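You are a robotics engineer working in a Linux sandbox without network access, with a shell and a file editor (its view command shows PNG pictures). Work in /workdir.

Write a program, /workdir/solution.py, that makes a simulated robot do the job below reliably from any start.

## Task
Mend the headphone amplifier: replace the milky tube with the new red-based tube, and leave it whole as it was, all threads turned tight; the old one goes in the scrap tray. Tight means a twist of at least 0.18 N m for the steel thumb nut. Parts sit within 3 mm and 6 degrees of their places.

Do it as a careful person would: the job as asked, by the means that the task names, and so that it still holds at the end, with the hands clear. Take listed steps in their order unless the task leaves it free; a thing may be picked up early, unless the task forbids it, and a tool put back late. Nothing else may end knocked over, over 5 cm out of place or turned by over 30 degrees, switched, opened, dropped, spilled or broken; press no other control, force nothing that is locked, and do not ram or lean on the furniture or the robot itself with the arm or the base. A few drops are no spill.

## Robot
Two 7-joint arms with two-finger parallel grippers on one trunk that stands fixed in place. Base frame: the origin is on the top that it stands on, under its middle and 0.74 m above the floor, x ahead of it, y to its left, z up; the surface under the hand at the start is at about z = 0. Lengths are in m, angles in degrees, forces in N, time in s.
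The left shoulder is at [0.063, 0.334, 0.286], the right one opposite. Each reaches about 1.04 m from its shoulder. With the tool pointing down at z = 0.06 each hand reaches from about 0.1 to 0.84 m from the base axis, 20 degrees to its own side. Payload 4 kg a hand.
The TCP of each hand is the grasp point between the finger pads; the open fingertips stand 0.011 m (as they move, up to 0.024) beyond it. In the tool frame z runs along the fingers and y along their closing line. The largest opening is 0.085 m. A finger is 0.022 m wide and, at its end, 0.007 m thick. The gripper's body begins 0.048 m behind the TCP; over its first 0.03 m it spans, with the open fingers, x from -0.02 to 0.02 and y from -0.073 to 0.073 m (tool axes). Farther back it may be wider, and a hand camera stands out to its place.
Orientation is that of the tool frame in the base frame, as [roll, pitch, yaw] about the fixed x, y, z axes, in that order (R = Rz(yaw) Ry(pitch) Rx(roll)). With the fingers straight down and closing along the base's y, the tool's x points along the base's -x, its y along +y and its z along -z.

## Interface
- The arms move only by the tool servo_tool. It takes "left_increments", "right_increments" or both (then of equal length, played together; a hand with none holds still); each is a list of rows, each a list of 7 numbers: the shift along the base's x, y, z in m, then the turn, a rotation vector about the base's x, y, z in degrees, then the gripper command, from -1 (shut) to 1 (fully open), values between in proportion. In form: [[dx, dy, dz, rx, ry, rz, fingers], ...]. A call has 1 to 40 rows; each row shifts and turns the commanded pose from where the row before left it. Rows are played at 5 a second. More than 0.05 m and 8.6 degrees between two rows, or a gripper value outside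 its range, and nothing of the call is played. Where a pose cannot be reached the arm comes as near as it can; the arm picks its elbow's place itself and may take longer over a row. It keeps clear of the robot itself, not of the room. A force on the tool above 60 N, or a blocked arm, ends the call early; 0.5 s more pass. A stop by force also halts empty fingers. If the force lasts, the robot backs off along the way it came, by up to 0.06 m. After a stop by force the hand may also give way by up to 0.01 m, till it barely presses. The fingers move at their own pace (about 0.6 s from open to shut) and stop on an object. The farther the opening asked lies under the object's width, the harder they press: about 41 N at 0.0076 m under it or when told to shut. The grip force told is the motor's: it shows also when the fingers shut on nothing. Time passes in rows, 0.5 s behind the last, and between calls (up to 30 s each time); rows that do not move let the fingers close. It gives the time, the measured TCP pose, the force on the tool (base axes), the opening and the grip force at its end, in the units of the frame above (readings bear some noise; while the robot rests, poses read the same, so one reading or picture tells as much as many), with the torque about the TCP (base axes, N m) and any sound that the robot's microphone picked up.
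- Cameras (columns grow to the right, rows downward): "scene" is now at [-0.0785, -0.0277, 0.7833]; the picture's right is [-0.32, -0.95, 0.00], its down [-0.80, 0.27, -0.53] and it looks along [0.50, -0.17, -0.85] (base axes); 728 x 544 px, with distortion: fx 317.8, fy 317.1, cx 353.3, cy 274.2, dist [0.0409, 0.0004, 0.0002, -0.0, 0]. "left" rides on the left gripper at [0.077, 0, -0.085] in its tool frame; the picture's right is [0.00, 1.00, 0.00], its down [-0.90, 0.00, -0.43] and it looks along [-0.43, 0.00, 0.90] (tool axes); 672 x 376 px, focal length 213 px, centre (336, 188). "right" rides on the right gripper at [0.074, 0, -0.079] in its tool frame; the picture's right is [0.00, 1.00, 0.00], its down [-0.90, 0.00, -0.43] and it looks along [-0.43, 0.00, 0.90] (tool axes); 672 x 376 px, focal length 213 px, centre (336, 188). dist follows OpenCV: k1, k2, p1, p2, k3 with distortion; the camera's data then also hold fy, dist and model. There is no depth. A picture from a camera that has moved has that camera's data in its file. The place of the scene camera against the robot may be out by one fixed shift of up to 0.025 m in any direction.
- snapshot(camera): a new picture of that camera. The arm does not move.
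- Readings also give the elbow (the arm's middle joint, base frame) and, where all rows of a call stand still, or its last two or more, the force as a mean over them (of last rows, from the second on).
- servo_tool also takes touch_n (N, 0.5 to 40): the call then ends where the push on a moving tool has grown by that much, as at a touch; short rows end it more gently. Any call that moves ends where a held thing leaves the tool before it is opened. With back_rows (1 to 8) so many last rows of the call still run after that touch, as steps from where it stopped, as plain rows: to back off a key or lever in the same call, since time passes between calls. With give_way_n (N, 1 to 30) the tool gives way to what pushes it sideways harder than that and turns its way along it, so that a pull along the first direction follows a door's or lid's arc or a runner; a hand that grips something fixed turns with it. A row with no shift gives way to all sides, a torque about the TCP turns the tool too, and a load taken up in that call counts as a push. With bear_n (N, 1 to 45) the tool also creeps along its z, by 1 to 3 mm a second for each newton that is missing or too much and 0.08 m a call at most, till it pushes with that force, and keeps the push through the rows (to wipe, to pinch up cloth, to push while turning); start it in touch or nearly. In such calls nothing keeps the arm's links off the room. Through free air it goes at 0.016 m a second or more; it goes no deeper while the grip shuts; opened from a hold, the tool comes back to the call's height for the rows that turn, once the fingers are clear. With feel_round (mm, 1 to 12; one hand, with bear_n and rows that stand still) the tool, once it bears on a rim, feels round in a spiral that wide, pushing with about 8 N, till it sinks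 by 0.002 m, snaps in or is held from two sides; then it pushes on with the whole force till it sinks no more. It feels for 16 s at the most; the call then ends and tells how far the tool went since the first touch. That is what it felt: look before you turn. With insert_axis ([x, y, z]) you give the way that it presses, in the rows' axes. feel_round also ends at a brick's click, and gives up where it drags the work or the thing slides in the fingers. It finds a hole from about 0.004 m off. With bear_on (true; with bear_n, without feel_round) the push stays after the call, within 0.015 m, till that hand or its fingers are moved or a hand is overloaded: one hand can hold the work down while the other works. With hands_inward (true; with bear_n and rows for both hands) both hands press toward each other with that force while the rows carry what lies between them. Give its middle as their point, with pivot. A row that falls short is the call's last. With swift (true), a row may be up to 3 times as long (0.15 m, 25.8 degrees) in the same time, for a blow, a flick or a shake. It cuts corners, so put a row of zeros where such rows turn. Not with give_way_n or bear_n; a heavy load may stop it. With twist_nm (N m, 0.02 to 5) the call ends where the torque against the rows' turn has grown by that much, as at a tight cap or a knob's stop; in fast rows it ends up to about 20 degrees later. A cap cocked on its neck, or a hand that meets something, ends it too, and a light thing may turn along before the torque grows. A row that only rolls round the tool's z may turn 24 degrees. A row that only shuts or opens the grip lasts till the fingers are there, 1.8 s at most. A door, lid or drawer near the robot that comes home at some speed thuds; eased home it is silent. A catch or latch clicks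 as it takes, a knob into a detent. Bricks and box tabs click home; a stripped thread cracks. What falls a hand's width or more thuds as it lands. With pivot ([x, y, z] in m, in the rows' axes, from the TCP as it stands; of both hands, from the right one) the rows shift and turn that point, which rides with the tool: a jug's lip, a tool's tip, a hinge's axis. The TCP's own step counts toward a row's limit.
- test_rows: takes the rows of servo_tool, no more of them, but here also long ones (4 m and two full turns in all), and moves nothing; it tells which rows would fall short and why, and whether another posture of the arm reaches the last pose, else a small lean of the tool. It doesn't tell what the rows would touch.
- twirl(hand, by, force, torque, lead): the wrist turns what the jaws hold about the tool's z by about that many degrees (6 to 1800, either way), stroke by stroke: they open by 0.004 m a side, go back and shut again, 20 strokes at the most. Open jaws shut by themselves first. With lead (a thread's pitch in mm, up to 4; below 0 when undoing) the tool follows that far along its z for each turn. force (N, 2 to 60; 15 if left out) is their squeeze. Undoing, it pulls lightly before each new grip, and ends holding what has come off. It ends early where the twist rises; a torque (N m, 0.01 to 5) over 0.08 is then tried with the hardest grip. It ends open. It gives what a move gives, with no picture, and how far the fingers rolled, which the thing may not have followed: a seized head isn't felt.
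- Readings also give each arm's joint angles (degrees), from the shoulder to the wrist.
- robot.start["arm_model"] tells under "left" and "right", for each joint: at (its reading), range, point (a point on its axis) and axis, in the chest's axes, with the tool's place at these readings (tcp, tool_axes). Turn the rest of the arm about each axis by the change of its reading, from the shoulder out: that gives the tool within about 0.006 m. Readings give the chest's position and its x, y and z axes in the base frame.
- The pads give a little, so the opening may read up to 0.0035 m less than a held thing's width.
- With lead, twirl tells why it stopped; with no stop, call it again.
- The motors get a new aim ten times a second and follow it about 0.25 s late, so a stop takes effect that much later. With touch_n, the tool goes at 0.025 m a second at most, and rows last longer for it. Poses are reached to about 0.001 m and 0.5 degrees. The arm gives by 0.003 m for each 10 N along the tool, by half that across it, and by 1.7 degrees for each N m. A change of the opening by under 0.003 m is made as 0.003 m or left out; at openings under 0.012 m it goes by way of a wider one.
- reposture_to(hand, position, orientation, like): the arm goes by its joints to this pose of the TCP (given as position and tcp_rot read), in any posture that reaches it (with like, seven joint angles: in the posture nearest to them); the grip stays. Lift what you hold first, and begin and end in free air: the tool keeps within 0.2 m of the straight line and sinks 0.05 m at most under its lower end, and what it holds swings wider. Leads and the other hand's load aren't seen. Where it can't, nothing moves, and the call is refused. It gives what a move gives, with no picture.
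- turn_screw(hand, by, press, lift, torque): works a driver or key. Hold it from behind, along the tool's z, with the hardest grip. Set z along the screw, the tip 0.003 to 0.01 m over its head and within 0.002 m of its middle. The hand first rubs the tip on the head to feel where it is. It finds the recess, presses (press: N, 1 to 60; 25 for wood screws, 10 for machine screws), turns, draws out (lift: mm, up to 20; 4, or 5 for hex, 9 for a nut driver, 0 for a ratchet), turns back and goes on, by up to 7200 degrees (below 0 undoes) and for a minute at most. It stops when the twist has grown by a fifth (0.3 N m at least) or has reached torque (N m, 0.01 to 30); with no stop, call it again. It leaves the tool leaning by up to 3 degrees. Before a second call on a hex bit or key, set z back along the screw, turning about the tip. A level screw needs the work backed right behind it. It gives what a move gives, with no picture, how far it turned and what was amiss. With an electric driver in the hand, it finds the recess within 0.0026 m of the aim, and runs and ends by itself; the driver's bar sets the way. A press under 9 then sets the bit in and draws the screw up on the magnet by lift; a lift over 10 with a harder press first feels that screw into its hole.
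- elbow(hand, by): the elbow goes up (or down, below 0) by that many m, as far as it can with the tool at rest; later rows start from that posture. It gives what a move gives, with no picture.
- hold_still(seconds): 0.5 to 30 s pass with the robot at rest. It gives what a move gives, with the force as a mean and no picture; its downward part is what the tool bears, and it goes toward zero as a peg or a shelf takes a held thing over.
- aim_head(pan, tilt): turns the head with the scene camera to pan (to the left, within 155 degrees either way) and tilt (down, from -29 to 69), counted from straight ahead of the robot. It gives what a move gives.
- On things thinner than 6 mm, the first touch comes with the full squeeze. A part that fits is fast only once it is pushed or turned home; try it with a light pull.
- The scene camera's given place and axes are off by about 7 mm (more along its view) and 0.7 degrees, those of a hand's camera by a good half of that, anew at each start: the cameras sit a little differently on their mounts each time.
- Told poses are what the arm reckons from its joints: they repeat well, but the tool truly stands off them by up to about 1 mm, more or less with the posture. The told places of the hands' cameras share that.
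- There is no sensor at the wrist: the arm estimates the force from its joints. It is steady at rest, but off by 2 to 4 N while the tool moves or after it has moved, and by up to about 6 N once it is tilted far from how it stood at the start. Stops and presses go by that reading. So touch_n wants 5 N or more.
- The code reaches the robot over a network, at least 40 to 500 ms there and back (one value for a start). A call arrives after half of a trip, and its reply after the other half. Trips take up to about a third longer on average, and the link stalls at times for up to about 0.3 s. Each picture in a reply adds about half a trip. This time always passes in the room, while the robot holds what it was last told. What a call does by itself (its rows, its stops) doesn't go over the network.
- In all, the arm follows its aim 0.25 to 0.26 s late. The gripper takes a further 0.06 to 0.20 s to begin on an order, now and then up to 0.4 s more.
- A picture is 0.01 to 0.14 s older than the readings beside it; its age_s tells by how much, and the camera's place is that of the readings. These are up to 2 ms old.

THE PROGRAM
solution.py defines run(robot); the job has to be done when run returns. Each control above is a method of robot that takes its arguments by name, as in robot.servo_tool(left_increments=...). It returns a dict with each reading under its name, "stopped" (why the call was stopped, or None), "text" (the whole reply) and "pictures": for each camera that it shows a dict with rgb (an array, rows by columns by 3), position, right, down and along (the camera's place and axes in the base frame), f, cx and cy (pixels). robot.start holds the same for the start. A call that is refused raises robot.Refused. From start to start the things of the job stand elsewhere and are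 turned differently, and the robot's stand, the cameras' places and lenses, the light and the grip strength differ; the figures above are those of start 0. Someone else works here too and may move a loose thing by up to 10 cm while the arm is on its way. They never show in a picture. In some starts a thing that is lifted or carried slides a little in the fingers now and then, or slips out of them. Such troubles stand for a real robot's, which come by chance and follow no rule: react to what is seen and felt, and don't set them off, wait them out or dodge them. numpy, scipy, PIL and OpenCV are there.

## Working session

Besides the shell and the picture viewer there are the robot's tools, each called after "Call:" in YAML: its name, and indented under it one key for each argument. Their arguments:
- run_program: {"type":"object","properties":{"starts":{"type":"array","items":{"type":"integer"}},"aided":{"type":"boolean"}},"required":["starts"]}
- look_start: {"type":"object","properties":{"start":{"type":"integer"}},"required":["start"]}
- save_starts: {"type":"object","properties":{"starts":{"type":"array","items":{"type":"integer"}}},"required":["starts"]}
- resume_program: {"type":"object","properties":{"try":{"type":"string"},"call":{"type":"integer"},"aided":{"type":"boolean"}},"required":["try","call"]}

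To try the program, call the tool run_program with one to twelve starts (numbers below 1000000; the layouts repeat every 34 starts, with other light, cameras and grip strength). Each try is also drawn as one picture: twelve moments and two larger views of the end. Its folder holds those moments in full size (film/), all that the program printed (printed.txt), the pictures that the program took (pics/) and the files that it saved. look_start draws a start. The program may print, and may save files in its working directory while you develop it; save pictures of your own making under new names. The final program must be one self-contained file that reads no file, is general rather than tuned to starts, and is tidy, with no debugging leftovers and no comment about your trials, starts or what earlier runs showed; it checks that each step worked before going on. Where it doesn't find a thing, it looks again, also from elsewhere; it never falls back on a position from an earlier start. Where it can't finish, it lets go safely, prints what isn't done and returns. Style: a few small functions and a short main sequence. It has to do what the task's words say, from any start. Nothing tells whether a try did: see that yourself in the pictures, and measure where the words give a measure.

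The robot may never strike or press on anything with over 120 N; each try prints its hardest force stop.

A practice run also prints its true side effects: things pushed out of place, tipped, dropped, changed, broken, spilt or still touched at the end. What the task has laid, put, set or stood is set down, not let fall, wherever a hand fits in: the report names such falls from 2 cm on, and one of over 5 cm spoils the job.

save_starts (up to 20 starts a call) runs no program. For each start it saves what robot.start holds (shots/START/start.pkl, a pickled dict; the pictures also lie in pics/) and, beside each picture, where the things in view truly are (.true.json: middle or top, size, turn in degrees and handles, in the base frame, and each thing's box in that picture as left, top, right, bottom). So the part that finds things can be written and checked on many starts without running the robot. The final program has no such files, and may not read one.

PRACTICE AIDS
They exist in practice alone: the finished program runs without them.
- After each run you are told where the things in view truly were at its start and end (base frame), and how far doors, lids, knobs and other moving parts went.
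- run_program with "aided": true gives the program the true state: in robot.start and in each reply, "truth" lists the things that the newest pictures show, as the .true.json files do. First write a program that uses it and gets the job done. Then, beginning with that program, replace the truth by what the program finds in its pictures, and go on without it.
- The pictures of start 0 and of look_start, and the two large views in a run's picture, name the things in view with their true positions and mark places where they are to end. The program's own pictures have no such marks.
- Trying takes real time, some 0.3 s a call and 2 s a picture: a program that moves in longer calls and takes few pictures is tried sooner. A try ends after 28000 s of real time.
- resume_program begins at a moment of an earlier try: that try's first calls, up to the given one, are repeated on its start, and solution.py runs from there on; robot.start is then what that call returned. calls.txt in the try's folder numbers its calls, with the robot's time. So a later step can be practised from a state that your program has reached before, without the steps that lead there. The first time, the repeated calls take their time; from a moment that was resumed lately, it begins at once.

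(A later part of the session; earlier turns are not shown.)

```bash
cd /workdir && cat src/d_arm.py src/e_bench.py
```

```text
# ---------------------------------------------------------------- arms

UPPER_ARM, FOREARM, HAND = 0.4208, 0.3144, 0.3095
WIDEST = 0.085


class Arm:
    """One arm: its last readings, its camera's correction, its load and the TCP's pose in the load's frame."""

    def __init__(self, robot, side):
        self.robot, self.side = robot, side
        self.sign = 1 if side == "left" else -1
        self.shoulder = np.array([0.06, 0.33 * self.sign, 0]) + robot.start["chest position"]
        self.rest = downward(0.12, 0.66 * self.sign, 0.36, 80 * self.sign)
        self.reply, self.opening, self.mount = robot.start, WIDEST, np.eye(4)
        self.load = self.hold = None

    def reading(self, name):
        return np.array(self.reply[f"{self.side}_{name}"], float)

    @property
    def tcp(self):
        return pose(*self.reading("position"), *self.reading("tcp_rot")[::-1])

    def look(self):
        view = View(self.robot.snapshot(camera=self.side)["pictures"][self.side], self.mount)
        for corners in fingers(self.reading("grip_width")):
            view.hide(placed(self.tcp, corners))
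        return view

    def facing(self, point):
        """The hand's yaw over this point at which the wrist is in the middle of its range."""
        return heading(point - self.shoulder)

    def joints(self, tcp):
        """The joint angles for a pose with the elbow up, None where the arm is too long or short."""
        wrist = tcp[:3, 3] - HAND * tcp[:3, 2] - self.shoulder
        span = norm(wrist)
        if not 0.25 < span < 0.73:
            return None
        lift = np.arccos(wrist[2] / span) - np.arccos((UPPER_ARM**2 + span**2 - FOREARM**2) / (2 * UPPER_ARM * span))
        bend = np.arccos((span**2 - UPPER_ARM**2 - FOREARM**2) / (2 * UPPER_ARM * FOREARM))
        lift, bend, swing = np.degrees(lift), np.degrees(bend), heading(wrist)
        hand = inv(pose(yaw=swing, pitch=lift + bend)) @ tcp @ np.diag([-1, -1, 1, 1])
        twist, tilt, roll = Rotation.from_matrix(hand[:3, :3]).as_euler("ZYZ", degrees=True)
        return np.array([-self.sign * swing, lift, 0, bend, self.sign * twist, tilt, self.sign * roll])

    def reaches(self, tcp):
        joints = self.joints(tcp)
        return joints is not None and abs(joints[4]) < 120 and 15 < joints[5] < 114 and abs(joints[6]) < 158

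    def line(self, start, end, step=0.04):
        """Poses along a straight line, rolled the way round that the wrist's range allows."""
        axis = np.cross(start[:3, 2], end[:3, 2])
        lean = axis / max(norm(axis), 1e-9) * np.degrees(np.arctan2(norm(axis), start[:3, 2] @ end[:3, 2]))
        shift = end[:3, 3] - start[:3, 3]
        unrolled = moved(start, shift, lean)
        roll = heading(unrolled[:3, :3].T @ end[:3, 0])
        first, last = self.joints(start), self.joints(unrolled)
        if first is not None and last is not None:
            wrist = self.sign * (first[6] + wrapped(last[6] - first[6])) + roll
            roll += wrapped(wrist) - wrist
        count = int(np.ceil(max(norm(shift) / step, np.hypot(norm(lean), roll) / 8, 1)))
        return [moved(start, shift * t, lean * t) @ pose(yaw=roll * t) for t in np.arange(1, count + 1) / count]

    def rows(self, poses):
        rows, aim = [], self.tcp
        for target in poses:
            shift, turn = step_between(aim, target)
            rows.append([*shift.round(4), *turn.round(1)])
            aim = moved(aim, rows[-1][:3], rows[-1][3:])
        return rows

    def increments(self, rows):
        return {f"{self.side}_increments": [[*map(float, row), 2 * self.opening / WIDEST - 1] for row in rows]}

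    def can_follow(self, corners):
        """Asks the robot whether straight lines through these poses are within reach and clear of itself."""
        poses = []
        for start, end in zip([self.tcp, *corners], corners):
            poses += self.line(start, end)[::-1][::6][::-1]
        return "every row is in reach" in self.robot.test_rows(**self.increments(self.rows(poses)))["text"]

    def play(self, rows, **options):
        """Plays the rows. Returns True if a touch ended them."""
        for first in range(0, len(rows), 40):
            self.reply = self.robot.servo_tool(**self.increments(rows[first:first + 40]), **options)
            stopped = self.reply["stopped"]
            if stopped and "as much as was asked" in stopped:
                return True
            if stopped or "out of reach" in self.reply["text"]:
                raise Trouble(stopped or f"the {self.side} arm fell short")
        return False

    def move(self, target, step=0.04, **options):
        return self.play(self.rows(self.line(self.tcp, target, step)), **options)

    def settle(self, target):
        """Moves, and corrects what the arm's servo leaves over."""
        for _ in range(4):
            shift, turn = step_between(self.tcp, target)
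            if norm(shift) < 0.0004 and norm(turn) < 0.4:
                break
            self.move(target, 0.02)

    def roll(self, angle, rise=0.0):
        count = int(np.ceil(abs(angle) / 22.5))
        self.play([[0, 0, round(rise / count, 4), 0, 0, angle / count]] * count)

    def grip(self, opening):
        """Sets the fingers' opening and returns the width at which they stopped."""
        self.opening = opening
        self.play([[0] * 6])
        return float(self.reading("grip_width"))

    def reposture(self, target):
        angles = Rotation.from_matrix(target[:3, :3]).as_euler("xyz", degrees=True).tolist()
        self.reply = self.robot.reposture_to(hand=self.side, position=target[:3, 3].tolist(),
                                             orientation=angles, like=self.joints(target).tolist())


# ---------------------------------------------------------------- the bench

@dataclass(eq=False)
class Part:
    """A thing on the bench. Its frame lies in the middle of its foot."""

    name: str
    shapes: list
    size: tuple
    grip: float = 0.0
    seat: np.ndarray = None
    entry: float = 0.0
    frame: np.ndarray = None
    seated: bool = False

    @property
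    def round(self):
        return self.size[0] == self.size[1]

    @property
    def upright(self):
        return self.frame[2, 2] > 0.8

    @property
    def open(self):
        return self.size[1] + 0.018

    @property
    def shut(self):
        return self.size[1] - 0.008

    @property
    def turns(self):
        """The turns about its own axis that leave it as it is."""
        return [pose(yaw=yaw) for yaw in (0, 180, 90, -90, 30, -30, 60, -60, 120, -120, 150, -150)[:12 if self.round else 2]]

    def balls(self, frame):
        """Points all over the part's box, as balls without a radius."""
        length, width, height = self.size
        points = np.vstack([block(length * k, width, 0, height) for k in (0.2, 0.6, 1)])
        return np.c_[placed(frame, points), np.zeros(len(points))]


def boxes(frame, *entries):
    return [(frame @ pose(x, y), size) for x, y, *size in entries]


def gap(balls, solids):
    """The least distance between the balls and the boxes."""
    frames, sizes = inv([frame for frame, _ in solids]), np.array([size for _, size in solids])[:, None]
    local = np.einsum("bij,nj->bni", frames[:, :3, :3], balls[:, :3]) + frames[:, None, :3, 3]
    beyond = abs(local - sizes * [0, 0, 0.5]) - sizes / 2 - [0.003, 0.003, 0]
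    return (norm(np.maximum(beyond, 0), axis=2) + np.minimum(beyond.max(2), 0) - balls[:, 3]).min()


class Bench:
    """Where everything is, as far as it has been seen, and the ways that keep clear of it."""

    def __init__(self, robot):
        self.robot = robot
        self.arms = [Arm(robot, side) for side in ("left", "right")]
        self.arm = self.busy = self.board = None
        self.amp = Part("amplifier", CHASSIS, (0.22, 0.148, 0.06))
        self.tray = Part("scrap tray", TRAY, (0.13, 0.10, 0.025))
        self.nuts = [Part(f"{side} thumb nut", NUT, (0.026, 0.026, 0.015), 0.026, pose(x, 0, 0.151), seated=True)
                     for side, x in (("left", -POST), ("right", POST))]
        self.cage = Part("cage", CAGE, (0.178, 0.056, 0.092), 0.086, pose(z=0.059), 0.011, seated=True)
        self.bar = Part("retainer bar", BAR, (0.162, 0.018, 0.008), 0.025, pose(z=0.138), 0.021, seated=True)
        self.shield = Part("shield", SHIELD, (0.038, 0.038, 0.076), 0.073, pose(z=0.059), 0.028, seated=True)
        self.old = Part("milky tube", TUBE, (0.026, 0.026, 0.071), 0.062, pose(z=0.060), seated=True)
        self.new = Part("new tube", TUBE, (0.026, 0.026, 0.071), 0.062, pose(z=0.060), 0.008)
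        self.parts = [self.tray, *self.nuts, self.cage, self.bar, self.shield, self.old, self.new]
        self.spots = {}

    def update(self, part, frame):
        part.frame = frame
        for other in self.parts:
            if other.seated:
                other.frame = self.amp.frame @ other.seat

    def floor(self, points):
        """The height of the board or the table under the points."""
        return BOARD_TOP * (abs(placed(inv(self.board), points)[..., :2] - [0, 0.077]) < [0.29, 0.135]).all(-1)

    def things(self, *ignored):
        """Boxes round the parts, the output tubes, the posts, the grey ring, the chassis and the transformers."""
        solids = [(part.frame, part.size) for part in self.parts if part.frame is not None and part not in ignored]
        solids += boxes(self.amp.frame, *[(x, 0, 0.03, 0.03, 0.131) for x in (-0.042, 0.042)],
                        *[(x, 0, 0.01, 0.01, 0.159) for x in (-POST, POST)])
        solids += boxes(self.board, (0.248, -0.013, 0.044, 0.044, 0.022))
        if self.amp not in ignored:
            solids += boxes(self.amp.frame, (0, 0.033, *self.amp.size), (0, 0.078, 0.17, 0.047, 0.115))
        return solids

    def solids(self, *ignored):
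        """The things, the board, the space behind it where the leaflet stands, and the robot's own feet and mast."""
        return (self.things(*ignored) + boxes(self.board, (0, 0.077, 0.575, 0.265, BOARD_TOP), (0.35, 0.4, 0.55, 0.3, 0.27))
                + boxes(pose(), (-0.04, 0, 0.14, 0.05, 0.12), (-0.08, 0, 0.12, 0.05, 0.8),
                        *[(*arm.shoulder[:2], 0.09, 0.09, 0.33) for arm in self.arms]))

    def fits(self, arm, tcp, opening, *ignored):
        """Whether the arm reaches the pose and its hand has room there."""
        balls = hand_balls(opening)
        balls[:, :3] = placed(tcp, balls[:, :3])
        return (balls[:, 2] - balls[:, 3]).min() > 0.0015 and gap(balls, self.solids(*ignored)) > 0.0015 and arm.reaches(tcp)

    def route(self, arm, start, end, load=None, hold=None):
        """The corners of a free way up, across and down; None if there is none."""
        high, middle = 0.18 + max(0.04, load.grip if load else 0), self.amp.frame[:3, 3]
        for height, via in product((high, 0.13), ([], [downward(*middle[:2], high, arm.facing(middle))])):
            first, last = (raised(tcp, max(height - tcp[2, 3], 0)) for tcp in (start, end))
            corners = [first, *via, last]
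            poses = (tcp for a, b in zip(corners, corners[1:]) for tcp in arm.line(a, b)[::-1])
            if all(self.fits(arm, tcp, 0.05, load)
                   and (not load or gap(load.balls(tcp @ inv(hold)), self.solids(load)) > 0.003) for tcp in poses):
                return [*corners, end]
        return None

    def travel(self, arm, end):
        corners = self.route(arm, arm.tcp, end, arm.load, arm.hold)
        if corners is None:
            raise Trouble(f"the {arm.side} hand has no free way")
        for corner in corners:
            shift, turn = step_between(arm.tcp, corner)
            if norm(shift) > 0.003 or norm(turn) > 1:
                arm.move(corner)

    def ready(self, arm):
        """A pose high over the table, between the arm's shoulder and the amplifier."""
        yaw = arm.facing(self.amp.frame[:3, 3])
        return pose(*arm.shoulder[:2], 0.34, yaw) @ downward(0.38)

    def use(self, arm):
        """Gives the table to this arm, or to none, and sends the others to their rest."""
        if self.busy not in (arm, None):
            self.travel(self.busy, self.ready(self.busy))
            self.busy.reposture(self.busy.rest)
        if arm not in (self.busy, None):
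            arm.reposture(self.ready(arm))
        self.busy = arm

    def free_spots(self, part, for_long=True):
        """Frames on the mat with room round the part: the one kept for it, then the handiest first."""
        taken = self.things(part) + [(spot, other.size) for other, spot in self.spots.items() if for_long and other is not part]
        shoulder = placed(inv(self.board), self.arm.shoulder)[:2]
        places = sorted(product(np.arange(-0.26, 0.265, 0.01), np.arange(-0.03, 0.195, 0.01)),
                        key=lambda place: abs(norm(place - shoulder) - 0.35))
        if part in self.spots and gap(part.balls(self.spots[part]), taken) > 0.008:
            yield self.spots[part]
        for room, (x, y), yaw in product((0.02, 0.008), places, [0] if part.round else [0, 90]):
            spot = pose(x, y, BOARD_TOP, yaw)
            if ((abs(part.balls(spot)[:, :2] - [0, 0.077]) < [0.278, 0.123]).all()
                    and gap(part.balls(self.board @ spot), taken) > room):
                yield self.board @ spot

    def keep_spots(self):
        """Plays the dismantling through in thought, so that the large parts are sure of a place."""
        for part in (self.cage, self.new, self.bar, self.shield):
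            for spot in self.free_spots(part):
                hands = [spot @ turn @ downward(z=part.grip) for turn in part.turns]
                if any(self.fits(self.arm, tcp, part.open, part) and self.arm.reaches(raised(tcp, 0.19)) for tcp in hands):
                    self.spots[part] = part.frame = spot
                    break
        self.update(self.new, None)
```

```bash
cd /workdir && cat src/f_finding.py src/g_handling.py src/h_main.py src/x_debug.py
```

```text
# ---------------------------------------------------------------- finding things

def masked(bench, view, part):
    """The view with everything masked that stands higher than the part."""
    top = part.balls(part.frame)[:, 2].max()
    for frame, size in bench.things(part):
        if frame[2, 3] + size[2] > top + 0.004:
            view.hide(placed(frame, block(*size[:2], max(top - frame[2, 3], 0), size[2])))
    return view


def standing(bench, view, part, radius):
    """The upright frame near the part's last one that fits the picture best, and how well it does."""
    slack = (0.004, 0.004, 0, 0, 0, 0 if part.round else 3)
    last = part.frame if part.upright else pose(*part.frame[:2, 3], bench.floor(part.frame[:3, 3]))
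    best = fit([view], part.shapes, last, slack)
    if best[2] < 0.55 and radius:
        for frame in search(view, part.shapes, last, radius, (0,) if part.round else np.arange(-90, 90, 3)):
            frame[2, 3] = 0 if part is bench.amp else bench.floor(frame[:3, 3])
            found = fit([view], part.shapes, frame, slack)
            if found[2] > best[2] and (part is bench.amp or gap(part.balls(raised(found[0], 0.002)), bench.things(part)) > -0.008):
                best = found
    return best[0], best[2]


def resting(bench, base, yaw):
    """The frame of a tube that lies with its base's middle over this point, perhaps across the board's edge."""
    along = np.arange(-0.017, 0.05, 0.002)
    radii = np.select([along < -0.0095, along < 0.0095], [0.009, 0.0145], 0.013)
    least = bench.floor(placed(pose(*base, yaw), along[:, None] * [1, 0, 0])) + radii
    slope = min(np.arange(-0.3, 0.3, 0.02), key=lambda slope: (least - slope * (along - 0.016)).max())
    return pose(*base[:2], (least - slope * along).max(), yaw, 90 - np.degrees(slope)) @ pose(z=-0.0175)


def lying(bench, view, centre, radius):
    """The frames of the lying red-based tubes in the picture, each with how well it fits."""
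    eye = (view.told @ view.mount)[:3, 3]
    for frame, size in bench.things(bench.new):
        view.hide(placed(frame, block(*size[:2], 0, size[2])))
    for patch in red_patches(view, centre, radius, 0.019):
        patch = patch + (eye - patch) * (bench.floor(patch) - 0.005) / (eye[2] - patch[2])
        for x, y, length, width in ((0, -0.056, 0.58, 0.005), (0, 0.21, 0.58, 0.005), (-0.288, 0.077, 0.005, 0.27), (0.288, 0.077, 0.005, 0.27)):
            view.hide(placed(bench.board, block(length, width, 0, BOARD_TOP, x=x, y=y)))
        matches = {yaw: lying_match(view, patch, yaw) for yaw in range(0, 360, 3)}
        yaw = max(matches, key=lambda yaw: matches[yaw][0] + 0.25 * matches[yaw][1])
        yield resting(bench, matches[yaw][2], yaw), min(matches[yaw][:2])


def locate(bench, arm, part, radius=0.13):
    """Looks for the part round its last place. Returns whether it was seen."""
    part = bench.amp if part.seated else part
    view = masked(bench, arm.look(), part)
    frame, support = standing(bench, view, part, radius)
    if part is bench.new and support < 0.45:
        frame, support = max(lying(bench, view, part.frame[:3, 3], radius), key=lambda found: found[1], default=(None, 0))
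    if support > 0.3:
        bench.update(part, frame)
    return support > 0.3


def lookouts(bench, arm, point):
    """Poses that the arm can go to and from which its camera sees the point."""
    for back, yaw in product((0.03, 0.09, 0.14), (0, 120, -120, 60, -60)):
        tcp = downward(*point[:2], 0.22, arm.facing(point) + yaw) @ pose(x=-back)
        corners = bench.route(arm, arm.tcp if arm is bench.busy else bench.ready(arm), tcp)
        if corners:
            bench.use(arm)
            if arm.can_follow(corners):
                yield tcp


def find(bench, part):
    """Looks for the part from one side after the other."""
    for arm in sorted(bench.arms, key=lambda arm: arm is not bench.arm):
        for count, tcp in enumerate(islice(lookouts(bench, arm, part.frame[:3, 3]), 4)):
            bench.travel(arm, tcp)
            if locate(bench, arm, part, 0.13 + 0.05 * count):
                return True
    return False


def scene_views(robot):
    for pan in (0, 35, -35):
        robot.aim_head(pan=pan, tilt=69)
        yield View(robot.snapshot(camera="scene")["pictures"]["scene"])


def survey(bench):
    """Finds the amplifier, first with the head and then with the better arm, whose camera it calibrates."""
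    whole = NUTS_ON + CAGE_ON + CHASSIS + MAT
    for arm in bench.arms:
        arm.reposture(arm.rest)
    views = [arm.look() for arm in bench.arms]
    for scene in scene_views(bench.robot):
        rough = search(scene, NUTS_ON + CHASSIS + MAT, pose(0.35), 0.5, np.arange(0, 360, 3), 0.005, 2)
        frame, _, support = max((fit([scene], whole, frame, (0.01, 0.01, 0, 0, 0, 3)) for frame in rough), key=lambda found: found[2])
        bench.board = frame
        bench.update(bench.amp, frame)
        bench.arm = arm = min(bench.arms, key=lambda arm: abs(norm(frame[:2, 3] - arm.shoulder[:2]) - 0.44))
        if support < 0.4:
            continue
        bench.use(arm)
        close = []
        for x, y, z, yaw in ((0, 0.02, 0.3, 0), (-0.04, 0, 0.23, -100), (0.08, 0.06, 0.23, 100), (0.06, 0, 0.23, 0)):
            point = placed(frame, np.array([x, y, z]))
            bench.travel(arm, downward(*point, arm.facing(point) + yaw))
            close.append(arm.look())
            if len(close) == 1:
                frame = search(close[0], whole, frame, 0.04, np.arange(-4, 5), 0.002, 1)[0]
        frame, mount, support = fit(close, whole, frame, (0.01, 0.01, 0, 0, 0, 3), (0.004, 0.004, 0.008, 0.7, 0.7, 0.7),
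                                    (10, 8, 6, 4, 3, 2, 1.5, 1.5))
        if support > 0.5:
            arm.mount = arm.mount @ mount
            for view in close:
                view.mount = arm.mount
            bench.board, bench.tray.frame = frame, frame @ pose(-0.218, -0.008, BOARD_TOP)
            bench.update(bench.amp, frame)
            return close + [scene] + views
        bench.use(None)
    raise Trouble("the amplifier was not found")


def more_views(bench):
    """Further pictures of the table, from the head and from both hands."""
    bench.use(None)
    yield from scene_views(bench.robot)
    for arm, x, y in product(bench.arms, (-0.35, 0, 0.35), (-0.12, 0.15)):
        for tcp in islice(lookouts(bench, arm, placed(bench.board, np.array([x, y, 0]))), 1):
            bench.travel(arm, tcp)
            yield arm.look()


def find_new_tube(bench, views):
    """Goes through the pictures for red patches, and looks at each from close by."""
    tried = []
    for view in chain(views, more_views(bench)):
        for frame, _ in sorted(lying(bench, view, bench.board[:3, 3], 0.6), key=lambda found: -found[1]):
            if all(norm(frame[:3, 3] - point) > 0.05 for point in tried):
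                tried.append(frame[:3, 3])
                bench.new.frame = frame
                if find(bench, bench.new):
                    return
                bench.new.frame = None
    raise Trouble("the new tube was not found")


# ---------------------------------------------------------------- handling

PECKS = [pose(x / 1000, y / 1000) for x, y in ((0, 0), (0, 0), (1.5, 0), (-1.5, 0), (0, 1.5), (0, -1.5), (3, 0), (-3, 0),
                                              (1.5, 1.5), (-1.5, 1.5), (-1.5, -1.5), (1.5, -1.5), (0, 3), (0, -3))]


def holds(bench, arm, part):
    """The poses of the TCP, in the part's frame, in which the arm can take it."""
    if part.upright:
        families = [[turn @ downward(z=part.grip)] for turn in part.turns]
    else:
        families = [[pose(yaw=spin) @ pose(z=0.046, pitch=-lean) @ downward(z=back, yaw=yaw) for back in np.arange(0.014, 0.0211, 0.001)]
                    for spin, lean, yaw in product((0, 10, -10, 20, -20), (50, 58, 42, 90, 75, 105, 120, 135), (0, 180))]
    for family in families:
        yield from islice((hold for hold in family
                           if all(bench.fits(arm, part.frame @ hold, opening, part) for opening in (part.open, part.size[1]))), 1)


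def plan(bench, arm, part, goals):
    """The first goal to which the arm can bring the part, and the hold for that; None if there is none."""
    start = arm.tcp if arm is bench.busy else bench.ready(arm)
    ways = [(hold, bench.route(arm, start, part.frame @ hold)) for hold in holds(bench, arm, part)]
    ways = [(hold, there) for hold, there in ways if there]
    ignored, refused = (part, bench.tray) if part is bench.old else (part,), 0
    for goal in goals if ways else []:
        for hold, there in ways:
            back = bench.fits(arm, goal @ hold, part.open, *ignored) and bench.route(arm, there[-1], goal @ hold, part, hold)
            if back and refused < 30:
                bench.use(arm)
                if arm.can_follow(there + back):
                    return goal, hold
                refused += 1
    return None


def approach(bench, arm, part, hold):
    """Comes down on the part with open fingers, looking on the way. Returns False if it is no longer where it was."""
    arm.grip(part.open)
    bench.travel(arm, raised(part.frame @ hold, 0.09))
    for height in (0.04, 0):
        before = part.frame
        if not locate(bench, arm, part):
            if not find(bench, part):
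                raise Trouble(f"the {part.name} was not found")
            return False
        shift, turn = step_between(before, part.frame)
        if norm(shift) > 0.008 or norm(turn) > 15 or not bench.fits(arm, part.frame @ hold, part.open - 0.004, part):
            return False
        arm.settle(raised(part.frame @ hold, 0.04))
    if arm.move(part.frame @ hold, 0.005, touch_n=8):
        return False
    arm.settle(part.frame @ hold)
    return True


def close_on(arm, part):
    """Shuts the fingers and tells whether the part is between them."""
    if abs(arm.grip(part.shut) - part.size[1]) > 0.0045:
        arm.grip(part.open)
        return False
    arm.load, arm.hold = part, inv(part.frame) @ arm.tcp
    return True


def let_go(bench, arm, frame):
    """Leaves the load at this frame and lifts the hand clear of it."""
    part, arm.load = arm.load, None
    bench.update(part, frame)
    arm.grip(part.open)
    arm.move(raised(arm.tcp, 0.06), 0.02)


def set_down(bench, arm, goal):
    """Lowers the load until it touches, and lets go."""
    part = arm.load
    bench.travel(arm, raised(goal @ arm.hold, 0.03))
    if not arm.move(raised(goal @ arm.hold, -0.012), 0.003, touch_n=6):
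        raise Trouble(f"the {part.name} touched nothing")
    frame = arm.tcp @ inv(arm.hold)
    let_go(bench, arm, raised(frame, goal[2, 3] - frame[2, 3]))


def line_up(bench, arm, seat, height, sag=0.003):
    """Looks at the load and at the amplifier, and brings the load to this height over a frame in the amplifier's."""
    part, view = arm.load, arm.look()
    frame, _, support = fit([view], part.shapes, arm.tcp @ inv(arm.hold), (0.003, 0.003, sag, 0, 0, 0 if part.round else 1))
    if support > 0.3:
        arm.hold = inv(frame) @ arm.tcp
    part.frame = arm.tcp @ inv(arm.hold)
    frame, support = standing(bench, masked(bench, view, bench.amp), bench.amp, 0)
    if support > 0.3:
        bench.update(bench.amp, frame)
    arm.settle(raised(bench.amp.frame @ seat @ arm.hold, height))


def put_in(bench, arm, goal):
    """Lowers the load into its seat; where it catches, lifts it and tries again a little to the side."""
    part, seat = arm.load, inv(bench.amp.frame) @ goal
    bench.travel(arm, raised(goal @ arm.hold, 0.175 - goal[2, 3]))
    line_up(bench, arm, seat, 0.172 - goal[2, 3])
    if arm.move(raised(bench.amp.frame @ seat @ arm.hold, part.entry + 0.008), 0.004, touch_n=6):
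        arm.move(raised(arm.tcp, 0.008))
    for peck in PECKS:
        line_up(bench, arm, seat @ peck, (arm.tcp @ inv(arm.hold))[2, 3] - goal[2, 3])
        home = raised(bench.amp.frame @ seat @ peck @ arm.hold, -0.015)
        arm.move(home, 0.003, touch_n=22 if part is bench.new else 7)
        if (arm.tcp @ inv(arm.hold))[2, 3] - goal[2, 3] < 0.0045:
            part.seated = True
            return let_go(bench, arm, goal)
        arm.move(raised(arm.tcp, 0.01))
    raise Trouble(f"the {part.name} does not go into its place")


def take(bench, part, goals, arm=None):
    """Takes hold of the part so that it can be brought to one of the goals, and returns that goal."""
    arm = arm or bench.arm
    for _ in range(8):
        found = plan(bench, arm, part, goals(bench, part))
        if found is None:
            return None
        if approach(bench, arm, part, found[1]) and close_on(arm, part):
            return found[0]
    raise Trouble(f"the {part.name} could not be gripped")


def on_the_mat(bench, part):
    return (spot @ turn for spot in islice(bench.free_spots(part), 400) for turn in part.turns)


def in_its_seat(bench, part):
    return (bench.amp.frame @ part.seat @ turn for turn in part.turns)


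def in_the_tray(bench, part):
    return (bench.tray.frame @ pose(z=0.004 + 0.0095 * np.sin(np.radians(tilt)), yaw=yaw) @ pose(x=-0.03, pitch=tilt) @ turn
            for tilt, yaw, turn in product((60, 52, 45, 35), (0, 180, 30, 150, -30, -150, 60, 120, -60, -120, 90, -90), part.turns[:2]))


def laid_on_the_mat(bench, part):
    """Lying frames from which the working arm can stand the tube up."""
    for spot in islice(bench.free_spots(Part("room", [], (0.08, 0.08, 0.03)), False), 0, 400, 5):
        for turn in range(-135, 136, 15):
            frame = pose(*spot[:2, 3], BOARD_TOP + 0.014, bench.arm.facing(spot[:3, 3]) + turn, 90) @ pose(z=-0.0355)
            if bench.fits(bench.arm, frame @ pose(z=0.046, pitch=-50) @ downward(z=0.02), part.open, part):
                yield frame


def stand_up(bench, tube):
    """Stands the tube on its pins on the mat, if need be after laying it down where the working arm has room."""
    for _ in range(6):
        if tube.upright:
            return
        for arm, goals in [(bench.arm, on_the_mat), *product(sorted(bench.arms, key=lambda arm: arm is not bench.arm), [laid_on_the_mat])]:
            goal = take(bench, tube, goals, arm)
            if goal is not None:
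                set_down(bench, arm, goal)
                break
        if goal is None or not find(bench, tube):
            break
    raise Trouble("the new tube could not be stood up")


def lift_out(arm, part):
    part.seated = False
    arm.move(raised(arm.tcp, 0.025), 0.004)


def take_off(bench, part, goals=on_the_mat):
    goal = take(bench, part, goals)
    if goal is None:
        raise Trouble(f"there is no way to move the {part.name}")
    if part in bench.nuts:
        unscrew(bench, bench.arm, part)
    lift_out(bench.arm, part)
    set_down(bench, bench.arm, goal)


def put_on(bench, part):
    goal = take(bench, part, in_its_seat)
    if goal is None:
        raise Trouble(f"there is no way to move the {part.name}")
    view = bench.arm.look()
    frame, _, support = fit([view], part.shapes, part.frame, (0.003, 0.003, 0, 0, 0, 0 if part.round else 2))
    if support > 0.3:
        bench.arm.hold = inv(frame) @ bench.arm.tcp
    (screw_on if part in bench.nuts else put_in)(bench, bench.arm, goal)


# ---------------------------------------------------------------- the thumb nuts

PITCH, THREAD, TIGHT = 0.001, 0.0062, 0.25


def over_post(bench, arm, nut, height, yaw):
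    point = raised(bench.amp.frame @ nut.seat, nut.grip + height)[:3, 3]
    return downward(*point, arm.facing(point) + yaw)


def regrip(bench, arm, nut, height, yaw, squeeze=None):
    """Opens the fingers, rolls the hand to this yaw from the middle of its range, and grips the nut anew."""
    target = over_post(bench, arm, nut, height, yaw)
    arm.grip(nut.open)
    arm.roll(yaw - wrapped(heading(arm.tcp[:3, 0]) - arm.facing(target[:3, 3])))
    arm.settle(target)
    if arm.grip(nut.shut if squeeze is None else squeeze) < nut.size[1] - 0.004:
        raise Trouble(f"the {nut.name} is not on its post")


def comes_free(arm):
    """Pulls lightly and tells whether the hand could follow."""
    before = arm.tcp
    arm.move(raised(before, 0.0045 + max(arm.reading("ft_force")[2], 0) / 2000))
    return arm.tcp[2, 3] - before[2, 3] > 0.0025


def unscrew(bench, arm, nut):
    for stroke in range(24):
        regrip(bench, arm, nut, min(stroke * PITCH / 2, THREAD), -90)
        arm.roll(180, PITCH / 2)
        if stroke >= 10 and comes_free(arm):
            arm.hold = downward(z=nut.grip)
            return
    raise Trouble(f"the {nut.name} does not come off")


def screw_on(bench, arm, goal):
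    nut = arm.load
    start = over_post(bench, arm, nut, 0.022, 125)
    seat = inv(bench.amp.frame) @ raised(start, -0.022) @ inv(arm.hold)
    seat[:3, 3] = nut.seat[:3, 3]
    bench.travel(arm, start)
    for peck in PECKS:
        line_up(bench, arm, seat @ peck, 0.016, 0.001)
        arm.move(raised(arm.tcp, -0.02), 0.002, touch_n=6)
        arm.roll(-250, -0.001)
        if not comes_free(arm):
            break
        arm.move(raised(arm.tcp, 0.008))
        arm.roll(250)
    else:
        raise Trouble(f"the {nut.name} does not catch its thread")
    nut.seated, tight = True, 0
    for stroke in range(2, 22):
        height = max(THREAD - stroke * PITCH / 2, 0)
        if height > 0.001:
            regrip(bench, arm, nut, height, 90)
            arm.roll(-180, -PITCH / 2)
            continue
        regrip(bench, arm, nut, height, 60, 0.0)
        twists = []
        for _ in range(12):
            arm.roll(-10)
            twists.append(arm.reading("ft_torque")[2])
        tight += np.mean(sorted(twists)[-3:]) > TIGHT
        print("twist", stroke, np.round(twists, 2))
        if tight == 2:
            return let_go(bench, arm, goal)
    raise Trouble(f"the {nut.name} does not get tight")


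# ---------------------------------------------------------------- the job

def mend(bench):
    views = survey(bench)
    bench.keep_spots()
    find_new_tube(bench, views)
    stand_up(bench, bench.new)
    for part in (*bench.nuts, bench.cage, bench.bar, bench.shield):
        take_off(bench, part)
    find(bench, bench.tray)
    take_off(bench, bench.old, in_the_tray)
    bench.old.frame = None
    for part in (bench.new, bench.shield, bench.bar, bench.cage, *bench.nuts):
        put_on(bench, part)


def run(robot):
    bench = Bench(robot)
    try:
        mend(bench)
    except (Trouble, robot.Refused) as trouble:
        print("Not done:", trouble)


# ================================================================ development hooks
import time as _time, traceback as _tb, pickle as _pickle
np.set_printoptions(precision=4, suppress=True, linewidth=200)
_LOG = open("log.txt", "w")
_S = {"n": 0, "t": 0, "truth": [], "bench": None}
def log(*a):
    print(f"[{_S['n']} {_S['t']:.0f}]", *a, file=_LOG, flush=True)
_STD = ('time_s', 'left_', 'right_', 'chest', 'head pan', 'left joints', 'right joints', 'truth', 'every row')
class _Proxy:
    def __init__(s, r): s._r = r; s.start = r.start; s.Refused = r.Refused
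    def __getattr__(s, name):
        def call(**k):
            r = getattr(s._r, name)(**k); _S["n"] += 1; _S["t"] = r.get("time_s", _S["t"])
            if "truth" in r and r.get("pictures"): _S["truth"] = r["truth"]
            extra = [l[:200] for l in r["text"].split("\n") if not l.startswith(_STD) and name != "snapshot"]
            if extra:
                h = "left" if "left_increments" in k else "right"
                log("   !", name, extra, r.get(h + "_position"), r.get(h + "_ft_force"), r.get(h + "_grip_width"))
            return r
        return call
_NAMES = {"amplifier": "headphone amplifier", "scrap tray": "scrap tray", "cage": "tube cage", "retainer bar": "retainer bar", "shield": "tube shield",
          "milky tube": "milky tube", "new tube": "red-based tube", "left thumb nut": "steel thumb nut", "right thumb nut": "steel thumb nut"}
def _sh(f): return None if f is None else np.r_[f[:3, 3] * 1000, Rotation.from_matrix(f[:3, :3]).as_euler("xyz", degrees=True)].round(1)
def _loc(f): return None if f is None else _sh(inv(_S["bench"].board) @ f)
def _err(part, frame):
    c = placed(frame, np.array([0, 0.032, 0.0845] if part.name == "amplifier" else [0, 0, part.size[2] / 2]))
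    ts = [t for t in _S["truth"] if t["name"] == _NAMES[part.name] and "centre" in t]
    if not ts: return "no truth"
    t = min(ts, key=lambda t: norm(t["centre"] - c))
    return f"err {((c - t['centre']) * 1000).round(1)} yaw {wrapped(heading(frame[:3, 0]) - t['yaw']):.1f} tilt {t['tilt']}/{np.degrees(np.arccos(min(frame[2, 2], 1))):.0f}"
def _wrap(name, before=None, after=None):
    f = globals()[name]
    def g(*a, **k):
        if before: before(*a, **k)
        t = _time.process_time(); r = f(*a, **k)
        if after: after(r, _time.process_time() - t, *a, **k)
        return r
    globals()[name] = g
def _fit_after(r, dt, views, shapes, frame, *a, **k):
    b = _S["bench"]
    for arm in b.arms:
        if arm.load and arm.load.shapes is shapes: log("     held", arm.load.name, f"sup {r[2]:.2f}", "d", (placed(inv(arm.tcp), r[0][:3, 3]) - placed(inv(arm.tcp), frame[:3, 3])).round(4) * 1000, _err(arm.load, r[0]), "w", arm.reading("grip_width"), "cam", _sh(inv(arm.tcp) @ views[0].told))
    if len(views) > 1: log("survey", _sh(r[0]), _sh(r[1]), round(r[2], 2))
_wrap("fit", after=_fit_after)
_wrap("standing", after=lambda r, dt, b, v, part, radius: log("     standing", part.name, f"sup {r[1]:.2f}", _loc(r[0]), _err(part, r[0]), f"cpu {dt:.1f}"))
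_lying = lying
def lying(bench, *a):
    for frame, score in _lying(bench, *a):
        log("     lying", f"{score:.2f}", _loc(frame), f"head {heading(frame[:3, 2]):.0f}", _err(bench.new, frame)); yield frame, score
_wrap("plan", after=lambda r, dt, b, arm, part, goals: log("  plan", arm.side, part.name, None if r is None else (_loc(r[0]), _sh(r[1])), f"cpu {dt:.1f}"))
_wrap("approach", after=lambda r, dt, b, arm, part, hold: log("  approach", part.name, r, "q", arm.reading("joint angles"), "F", arm.reading("ft_force")))
_wrap("close_on", after=lambda r, dt, arm, part: log("  close", part.name, r, arm.reading("grip_width"), arm.reading("finger_force")))
_wrap("let_go", before=lambda b, arm, frame: log("  let go", arm.load.name, _loc(arm.tcp @ inv(arm.hold)), "F", arm.reading("ft_force"), "w", arm.reading("grip_width")))
_wrap("line_up", after=lambda r, dt, b, arm, *a: log("   lined up", _sh(inv(b.amp.frame) @ arm.tcp @ inv(arm.hold))))
_wrap("comes_free", after=lambda r, dt, arm: log("   free?", r, round(arm.tcp[2, 3], 4), arm.reading("ft_force")))
for _n in ("take_off", "put_on", "stand_up", "find"):
    _wrap(_n, before=lambda b, part, *a, _n=_n: log(_n.upper(), part.name))
_print = print
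def print(*a, **k):
    if k: return _print(*a, **k)
    log("PRINT", *a)
    if a[0] != "twist": _print(*a)
_Bench = Bench
def Bench(robot):
    _S["bench"] = _Bench(robot); return _S["bench"]
_run = run
def run(robot):
    try:
        _run(_Proxy(robot))
    except Exception:
        log(_tb.format_exc()); _print(_tb.format_exc()[-400:])
    _print("end", _S["n"], round(_S["t"]))
```

```bash
cd /workdir && ls runs | tail -5 && ls runs/024_start0 && grep -v -i "gimbal" runs/024_start0/log.txt | cut -c1-230 | head -150
```

```text
021_start8
021_start9
022_start0
023_start0
024_start0
calls.txt
film
film.png
log.txt
pics
printed.txt
solution.py
[15 42] survey [ 365.6 -129.4    0.     0.     0.   134.8] [  3.   -1.1 -16.4  -0.6   0.    0.6] 0.81
[15 42]      lying 0.75 [ 196.  -130.3   15.7  180.    87.7  -50.8] head -96 err [ 1.4 -1.8  0.2] yaw 107.0 tilt 92/92
[15 42] FIND new tube
[18 47]      standing new tube sup 0.33 [ 190.3 -127.6    0.     0.     0.  -134.8] err [ 7.2 27.5 21.5] yaw 23.0 tilt 92/0 cpu 0.1
[18 47]      lying 0.77 [ 196.1 -132.2   15.7  180.    87.7  -56.8] head -102 err [-1.   0.2  0.2] yaw 101.0 tilt 92/92
[18 47] STAND_UP new tube
[18 47]   plan right new tube None cpu 5.0
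[19 47]   plan right new tube (array([-194.7,  104.9,   24. ,  -98.7,   90. ,    0. ]), array([-14.,   0.,  46., 180., -90.,   0.])) cpu 0.3
[23 61]      standing new tube sup 0.30 [ 157.4  -87.9    0.     0.     0.  -134.8] err [  2.2 -23.8  21.5] yaw 23.0 tilt 92/0 cpu 0.1
[23 61]      lying 0.71 [ 194.3 -129.9   15.7  180.    87.7  -56.8] head -102 err [-1.4 -2.7  0.2] yaw 101.0 tilt 92/92
[23 61]   approach new tube False q [  71.8   33.    23.3  102.3  -18.9   46.4 -141. ] F [ 0.1 -0.7  0.7]
[24 61]   plan right new tube (array([-194.7,  104.9,   24. ,  -98.7,   90. ,    0. ]), array([-14.,   0.,  46.,   0.,  90.,   0.])) cpu 0.5
[29 71]      standing new tube sup 0.29 [ 194.6 -127.5    0.     0.     0.  -134.8] err [ 4.1 30.5 21.5] yaw 23.0 tilt 92/0 cpu 0.1
[29 71]      lying 0.75 [ 196.1 -132.8   15.7  180.    87.7  -56.8] head -102 err [-0.6  0.6  0.2] yaw 101.0 tilt 92/92
[33 75]      standing new tube sup 0.31 [ 194.9 -132.7    0.     0.     0.  -134.8] err [ 7.6 34.4 21.5] yaw 23.0 tilt 92/0 cpu 0.1
[33 75]      lying 0.79 [ 196.7 -133.1   15.7  180.    87.7  -56.8] head -102 err [-0.8  1.2  0.2] yaw 101.0 tilt 92/92
[38 82]   approach new tube True q [ 49.   42.6 -11.1 104.7  13.   32.    9.9] F [ 0.3 -1.7  1.5]
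[39 83]   close new tube True 0.0256 32.3
[43 94]    ! servo_tool ["stopped in row 13 (right hand): the force on the tool changed by as much as was asked; the commanded pose now lies on the row's line, as far along as the tool got"] [0.4001, -0.3791, 0.0383] [-0.2, -0.6, 
[43 94]   let go new tube [-194.2  105.3   24.9 -106.9   89.7   -8.1] F [-0.2 -0.6  1. ] w 0.0256
[45 97] FIND new tube
[49 101]      standing new tube sup 0.29 [-202.8  114.3   10.     0.     0.  -134.8] err [21.3 17.1 21.5] yaw 50.0 tilt 92/0 cpu 0.1
[49 101]      lying 0.73 [-193.4  107.5   25.7  180.    87.7  -80.8] head -126 err [-1.4 -0.1  0.2] yaw 104.0 tilt 92/92
[50 101]   plan right new tube (array([-200.,  140.,   10.,    0.,    0.,   -0.]), array([ -16.7,   -2.9,   56.6, -180. ,   58. , -170. ])) cpu 0.7
[54 108]      standing new tube sup 0.27 [-194.5  125.3   10.     0.     0.  -134.8] err [ 7.6 15.3 21.5] yaw 50.0 tilt 92/0 cpu 0.1
[54 108]      lying 0.81 [-195.9  108.9   25.7  180.    87.7  -86.8] head -132 err [-3.5 -0.5  0.2] yaw 98.0 tilt 92/92
[54 108]   approach new tube False q [-57.4  22.9 -18.7 139.  -68.2  30.5 160.6] F [-0.1  0.   0.2]
[55 108]   plan right new tube (array([-200.,  140.,   10.,    0.,    0.,   -0.]), array([-16.7,   2.9,  56.6, 180. ,  58. , 170. ])) cpu 0.7
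[60 114]      standing new tube sup 0.22 [-198.   122.6   10.     0.     0.  -134.8] err [12.1 14.7 21.5] yaw 50.0 tilt 92/0 cpu 0.1
[60 114]      lying 0.79 [-194.5  108.6   25.7 -180.    87.7  -83.8] head -129 err [-2.8 -0.6  0.2] yaw 101.0 tilt 92/92
[65 118]      standing new tube sup 0.22 [-198.   124.9   10.     0.     0.  -134.8] err [10.4 13.  21.5] yaw 50.0 tilt 92/0 cpu 0.1
[65 118]      lying 0.76 [-194.5  108.6   25.7 -180.    87.7  -83.8] head -129 err [-2.8 -0.6  0.2] yaw 101.0 tilt 92/92
[70 125]   approach new tube True q [-53.1  43.4 -15.9 126.5 -49.5  31.6 136.1] F [-0.4 -0.3  0.8]
[71 127]   close new tube True 0.026 38.9
[75 138]    ! servo_tool ["stopped in row 12 (right hand): the force on the tool changed by as much as was asked; the commanded pose now lies on the row's line, as far along as the tool got"] [0.4162, -0.3852, 0.0695] [-0.4, -0.4,
[75 138]   let go new tube [-200.3  140.2   13.    -0.2   -0.1   -0. ] F [-0.4 -0.4  3.4] w 0.026
[77 140] FIND new tube
[81 145]      standing new tube sup 0.38 [-200.2  139.9   10.    -0.2   -0.1   -0. ] err [ 1.3 -0.2 -0.5] yaw -171.2 tilt 0/0 cpu 0.1
[84 149]      standing new tube sup 0.47 [-197.6  139.6   10.    -0.2   -0.1   -0. ] err [-0.4  1.9 -0.5] yaw -171.2 tilt 0/0 cpu 0.2
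[84 149] TAKE_OFF left thumb nut
[85 149]   plan right left thumb nut (array([-150.,   90.,   10.,    0.,    0.,   -0.]), array([   0.,    0.,   26., -180.,    0.,  150.])) cpu 0.2
[88 156]      standing amplifier sup 0.65 [1.8 0.  0.  0.  0.  0.1] err [-1.3  1.2 -0.5] yaw -0.1 tilt 0/0 cpu 0.0
[93 161]      standing amplifier sup 0.58 [2.1 0.1 0.  0.  0.  0.1] err [-1.6  1.4 -0.5] yaw -0.1 tilt 0/0 cpu 0.0
[102 171]   approach left thumb nut True q [ 26.   19.2   4.6 109.6  -2.4  51.1 -95. ] F [-0.6 -0.9 -0.4]
[103 172]   close left thumb nut True 0.026 39.9
[184 298]    free? False 0.1835 [  6.   -3.4 -10.2]
[193 311]    free? False 0.1833 [ 1.9 -1.8 -9.8]
[202 325]    free? True 0.1889 [ 0.7 -0.6  0.2]
[207 334]    ! servo_tool ["stopped in row 13 (right hand): the force on the tool changed by as much as was asked; the commanded pose now lies on the row's line, as far along as the tool got"] [0.4074, -0.2991, 0.0365] [-0.6, -1.4
[207 334]   let go left thumb nut [-149.9   89.8   10.5   -0.1    0.     0. ] F [-0.6 -1.4  0.3] w 0.0252
[209 336] TAKE_OFF right thumb nut
[210 336]   plan right right thumb nut (array([-250.,  180.,   10.,    0.,    0.,   -0.]), array([  0.,   0.,  26., 180.,   0.,   0.])) cpu 0.3
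[214 342]      standing amplifier sup 0.67 [1.6 0.2 0.  0.  0.  0.2] err [-0.3  1.  -0.5] yaw -0.0 tilt 0/0 cpu 0.0
[217 344]      standing amplifier sup 0.66 [1.4 0.2 0.  0.  0.  0.2] err [-0.1  0.8 -0.5] yaw -0.0 tilt 0/0 cpu 0.0
[226 354]   approach right thumb nut True q [ -5.9  54.1 -93.3 112.3  55.1  79.7  30.9] F [-0.4 -1.5  0.5]
[227 356]   close right thumb nut True 0.026 39.8
[316 493]    free? False 0.1827 [-1.9  0.9 -9.9]
[322 506]    free? True 0.1873 [-0.3 -1.8 -0.4]
[327 518]    ! servo_tool ["stopped in row 12 (right hand): the force on the tool changed by as much as was asked; the commanded pose now lies on the row's line, as far along as the tool got"] [0.4135, -0.434, 0.036] [0.4, -1.3, 1
[327 518]   let go right thumb nut [-249.9  180.3   10.    -0.3   -0.2   -0.3] F [ 0.4 -1.3  1.4] w 0.0256
[329 520] TAKE_OFF cage
[330 520]   plan right cage (array([170.,  50.,  10.,   0.,   0.,  90.]), array([  0.,   0.,  86., 180.,   0., 180.])) cpu 0.1
[334 529]      standing amplifier sup 0.77 [ 1.2 -0.1  0.   0.   0.   0.4] err [ 0.3 -0.2 -0.5] yaw 0.2 tilt 0/0 cpu 0.0
[339 533]      standing amplifier sup 0.71 [ 1.2 -0.5  0.   0.   0.   0.4] err [ 0.6  0.1 -0.5] yaw 0.2 tilt 0/0 cpu 0.0
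[343 539]   approach cage True q [  -2.5   29.3  -49.4  114.    28.7   49.9 -107.2] F [ 0.5 -0.8  0.3]
[344 540]   close cage True 0.056 40.5
[349 553]    ! servo_tool ["stopped in row 13 (right hand): the force on the tool changed by as much as was asked; the commanded pose now lies on the row's line, as far along as the tool got"] [0.2108, -0.0443, 0.0962] [0.5, 0.0, 
[349 553]   let go cage [170.1  49.8  10.2  -0.1   0.1  90.1] F [0.5 0.  0.2] w 0.056
[351 556] TAKE_OFF retainer bar
[351 556]   plan right retainer bar None cpu 1.7
[351 556] PRINT Not done: there is no way to move the retainer bar
```

```bash
cd /workdir && cat tools/lib.py tools/offline.py /tmp/t2.py tools/build.sh; ls tools /tmp/*.py | head -80
```

```text
import json,glob,sys,time,re
import numpy as np,cv2
np.set_printoptions(precision=4,suppress=True,linewidth=200)
for _f in sorted(glob.glob('/workdir/src/[a-h]_*.py')): exec(compile(open(_f).read(),_f,'exec'))
sys.path.insert(0,'/workdir/tools')
from sheet import sheet
CAM=np.eye(4); CAM[:3,:3]=Rotation.from_matrix(np.array([[0,1,0],[-0.903,0,-0.43],[-0.43,0,0.903]]).T).as_matrix(); CAM[:3,3]=0.0755,0,-0.082
def loadpic(f):
    d=json.load(open(f[:-4]+'.json')); d['rgb']=cv2.imread(f)[:,:,::-1].copy(); return d
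def load(f,mount=np.eye(4),opening=0.085,cam=None):
    d=loadpic(f); v=View(d,mount); v.raw=d['rgb']; v.f=f
    if 'scene' not in f:
        c=CAM.copy()
        if cam is not None: c[:3,3]=cam
        v.tcp=v.told@inv(c)
        for b in fingers(opening): v.hide(placed(v.tcp,b))
    return v
def draw(v,items,k=2,reach=1.5,crop=None):
    im=cv2.resize(np.ascontiguousarray(v.raw[:,:,::-1]),None,fx=k,fy=k,interpolation=cv2.INTER_CUBIC)
    for shapes,fr in items:
        P,N,U,C=edges(v,shapes,fr,reach); px=v.pixels(placed(fr,P))
        for p,u,c in zip(px,U,C[:,0]):
            good=c/(1+np.linalg.norm(p-u)**4)
            cv2.circle(im,tuple(((p+.5)*k*16-8).astype(int).tolist()),12,(0,255,0) if good>.5 else (255,0,255),-1,cv2.LINE_AA,4)
    if crop is not None:
        c=(v.pixels(crop[0][None])[0]*k).astype(int); r=crop[1]*k
        im=cv2.copyMakeBorder(im,r,r,r,r,0); c=np.clip(c,0,np.array(im.shape[1::-1])-2*r); im=im[c[1]:c[1]+2*r,c[0]:c[0]+2*r]
    return im
def show(fr): return np.r_[fr[:3,3]*1000,Rotation.from_matrix(fr[:3,:3]).as_euler('xyz',degrees=True)].round(2)
def truth(s):
    T={}
    for f in glob.glob(f'/workdir/shots/{s%34}/pics/*.true.json'):
        d=json.load(open(f)); d=d if isinstance(d,list) else d.get('things',d)
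        for t in d: T[t['name']]=t
    return T
exec(open('/workdir/tools/lib.py').read())
import pickle
class R:
    def __init__(s,k): s.start=pickle.load(open(f'/workdir/shots/{k}/start.pkl','rb'))
Arm.can_follow=lambda s,c: True
Bench.use=lambda s,a: None
def tube_truth(k):
    t=truth(k).get('red-based tube')
    return t
def mk(k,noise=0):
    T=truth(k); b=Bench(R(k)); c=T['tube cage']; n=np.random.randn(3)*noise
    b.board=pose(c['centre'][0]+n[0]*0.001,c['centre'][1]+n[1]*0.001,0,c['yaw']+n[2]*0.3); b.update(b.amp,b.board)
    b.tray.frame=b.board@pose(-0.218,-0.008,0.01)
    b.arm=min(b.arms,key=lambda a:abs(norm((b.board[:3,3]-a.shoulder)[:2])-0.44)); return b,T
def draw_map(b,extra=[]):
    im=np.full((420,760,3),255,np.uint8); f=lambda p:(placed(inv(b.board),p)[:,:2]*[1000,-1000]+[380,280]).astype(np.int32)
    for fr,s in b.solids()+extra:
        cv2.polylines(im,[cv2.convexHull(f(placed(fr,block(*s[:2],0,s[2]))))],True,(0,0,0) if s[2]>0.011 else (200,0,0))
    return im
exec(open('/workdir/tools/offline.py').read())
import warnings; warnings.simplefilter('ignore')
for k in map(int,sys.argv[1:]):
    b,T=mk(k); b.keep_spots(); t=tube_truth(k) or dict(centre=[0.121,-0.508,0.014]); out=[]; t0=time.time()
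    for h in range(0,360,45):
        base=placed(pose(*t['centre'],h),np.array([-0.0175,0,0])); b.new.frame=resting(b,base,h); res='--'
        for i,(arm,goals) in enumerate([(b.arm,on_the_mat),(b.arm,laid_on_the_mat),([a for a in b.arms if a is not b.arm][0],laid_on_the_mat)]):
            f=plan(b,arm,b.new,goals(b,b.new))
            if f:
                res='SLO'[i]+'%d'%round(np.degrees(np.arccos(-f[1][2,2])))
                if i:
                    b.new.frame=f[0]; g=plan(b,b.arm,b.new,on_the_mat(b,b.new)); res+='+' if g else '!'
                res+=str((placed(inv(b.board),(g if i and g else f)[0][:3,3])[:2]*100).round().astype(int).tolist()).replace(' ','')
                break
        out.append(res)
    print(k,t['centre'],out,round(time.time()-t0),flush=True)
#!/bin/sh
cd /workdir
if [ "$1" = final ]; then cat src/[a-h]_*.py > solution.py; else cat src/[a-h]_*.py src/x_debug.py > solution.py; fi
python3 -m pyflakes solution.py 2>/dev/null; python3 -m py_compile solution.py; rm -rf __pycache__; wc -l solution.py
/tmp/m1.py
/tmp/m2.py
/tmp/t1.py
/tmp/t2.py
/tmp/t3.py
/tmp/t4.py
/tmp/t5.py
/tmp/t6.py

tools:
base.py
build.sh
dims.py
lib.py
offline.py
sheet.py
summ.py
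vis0.py
```

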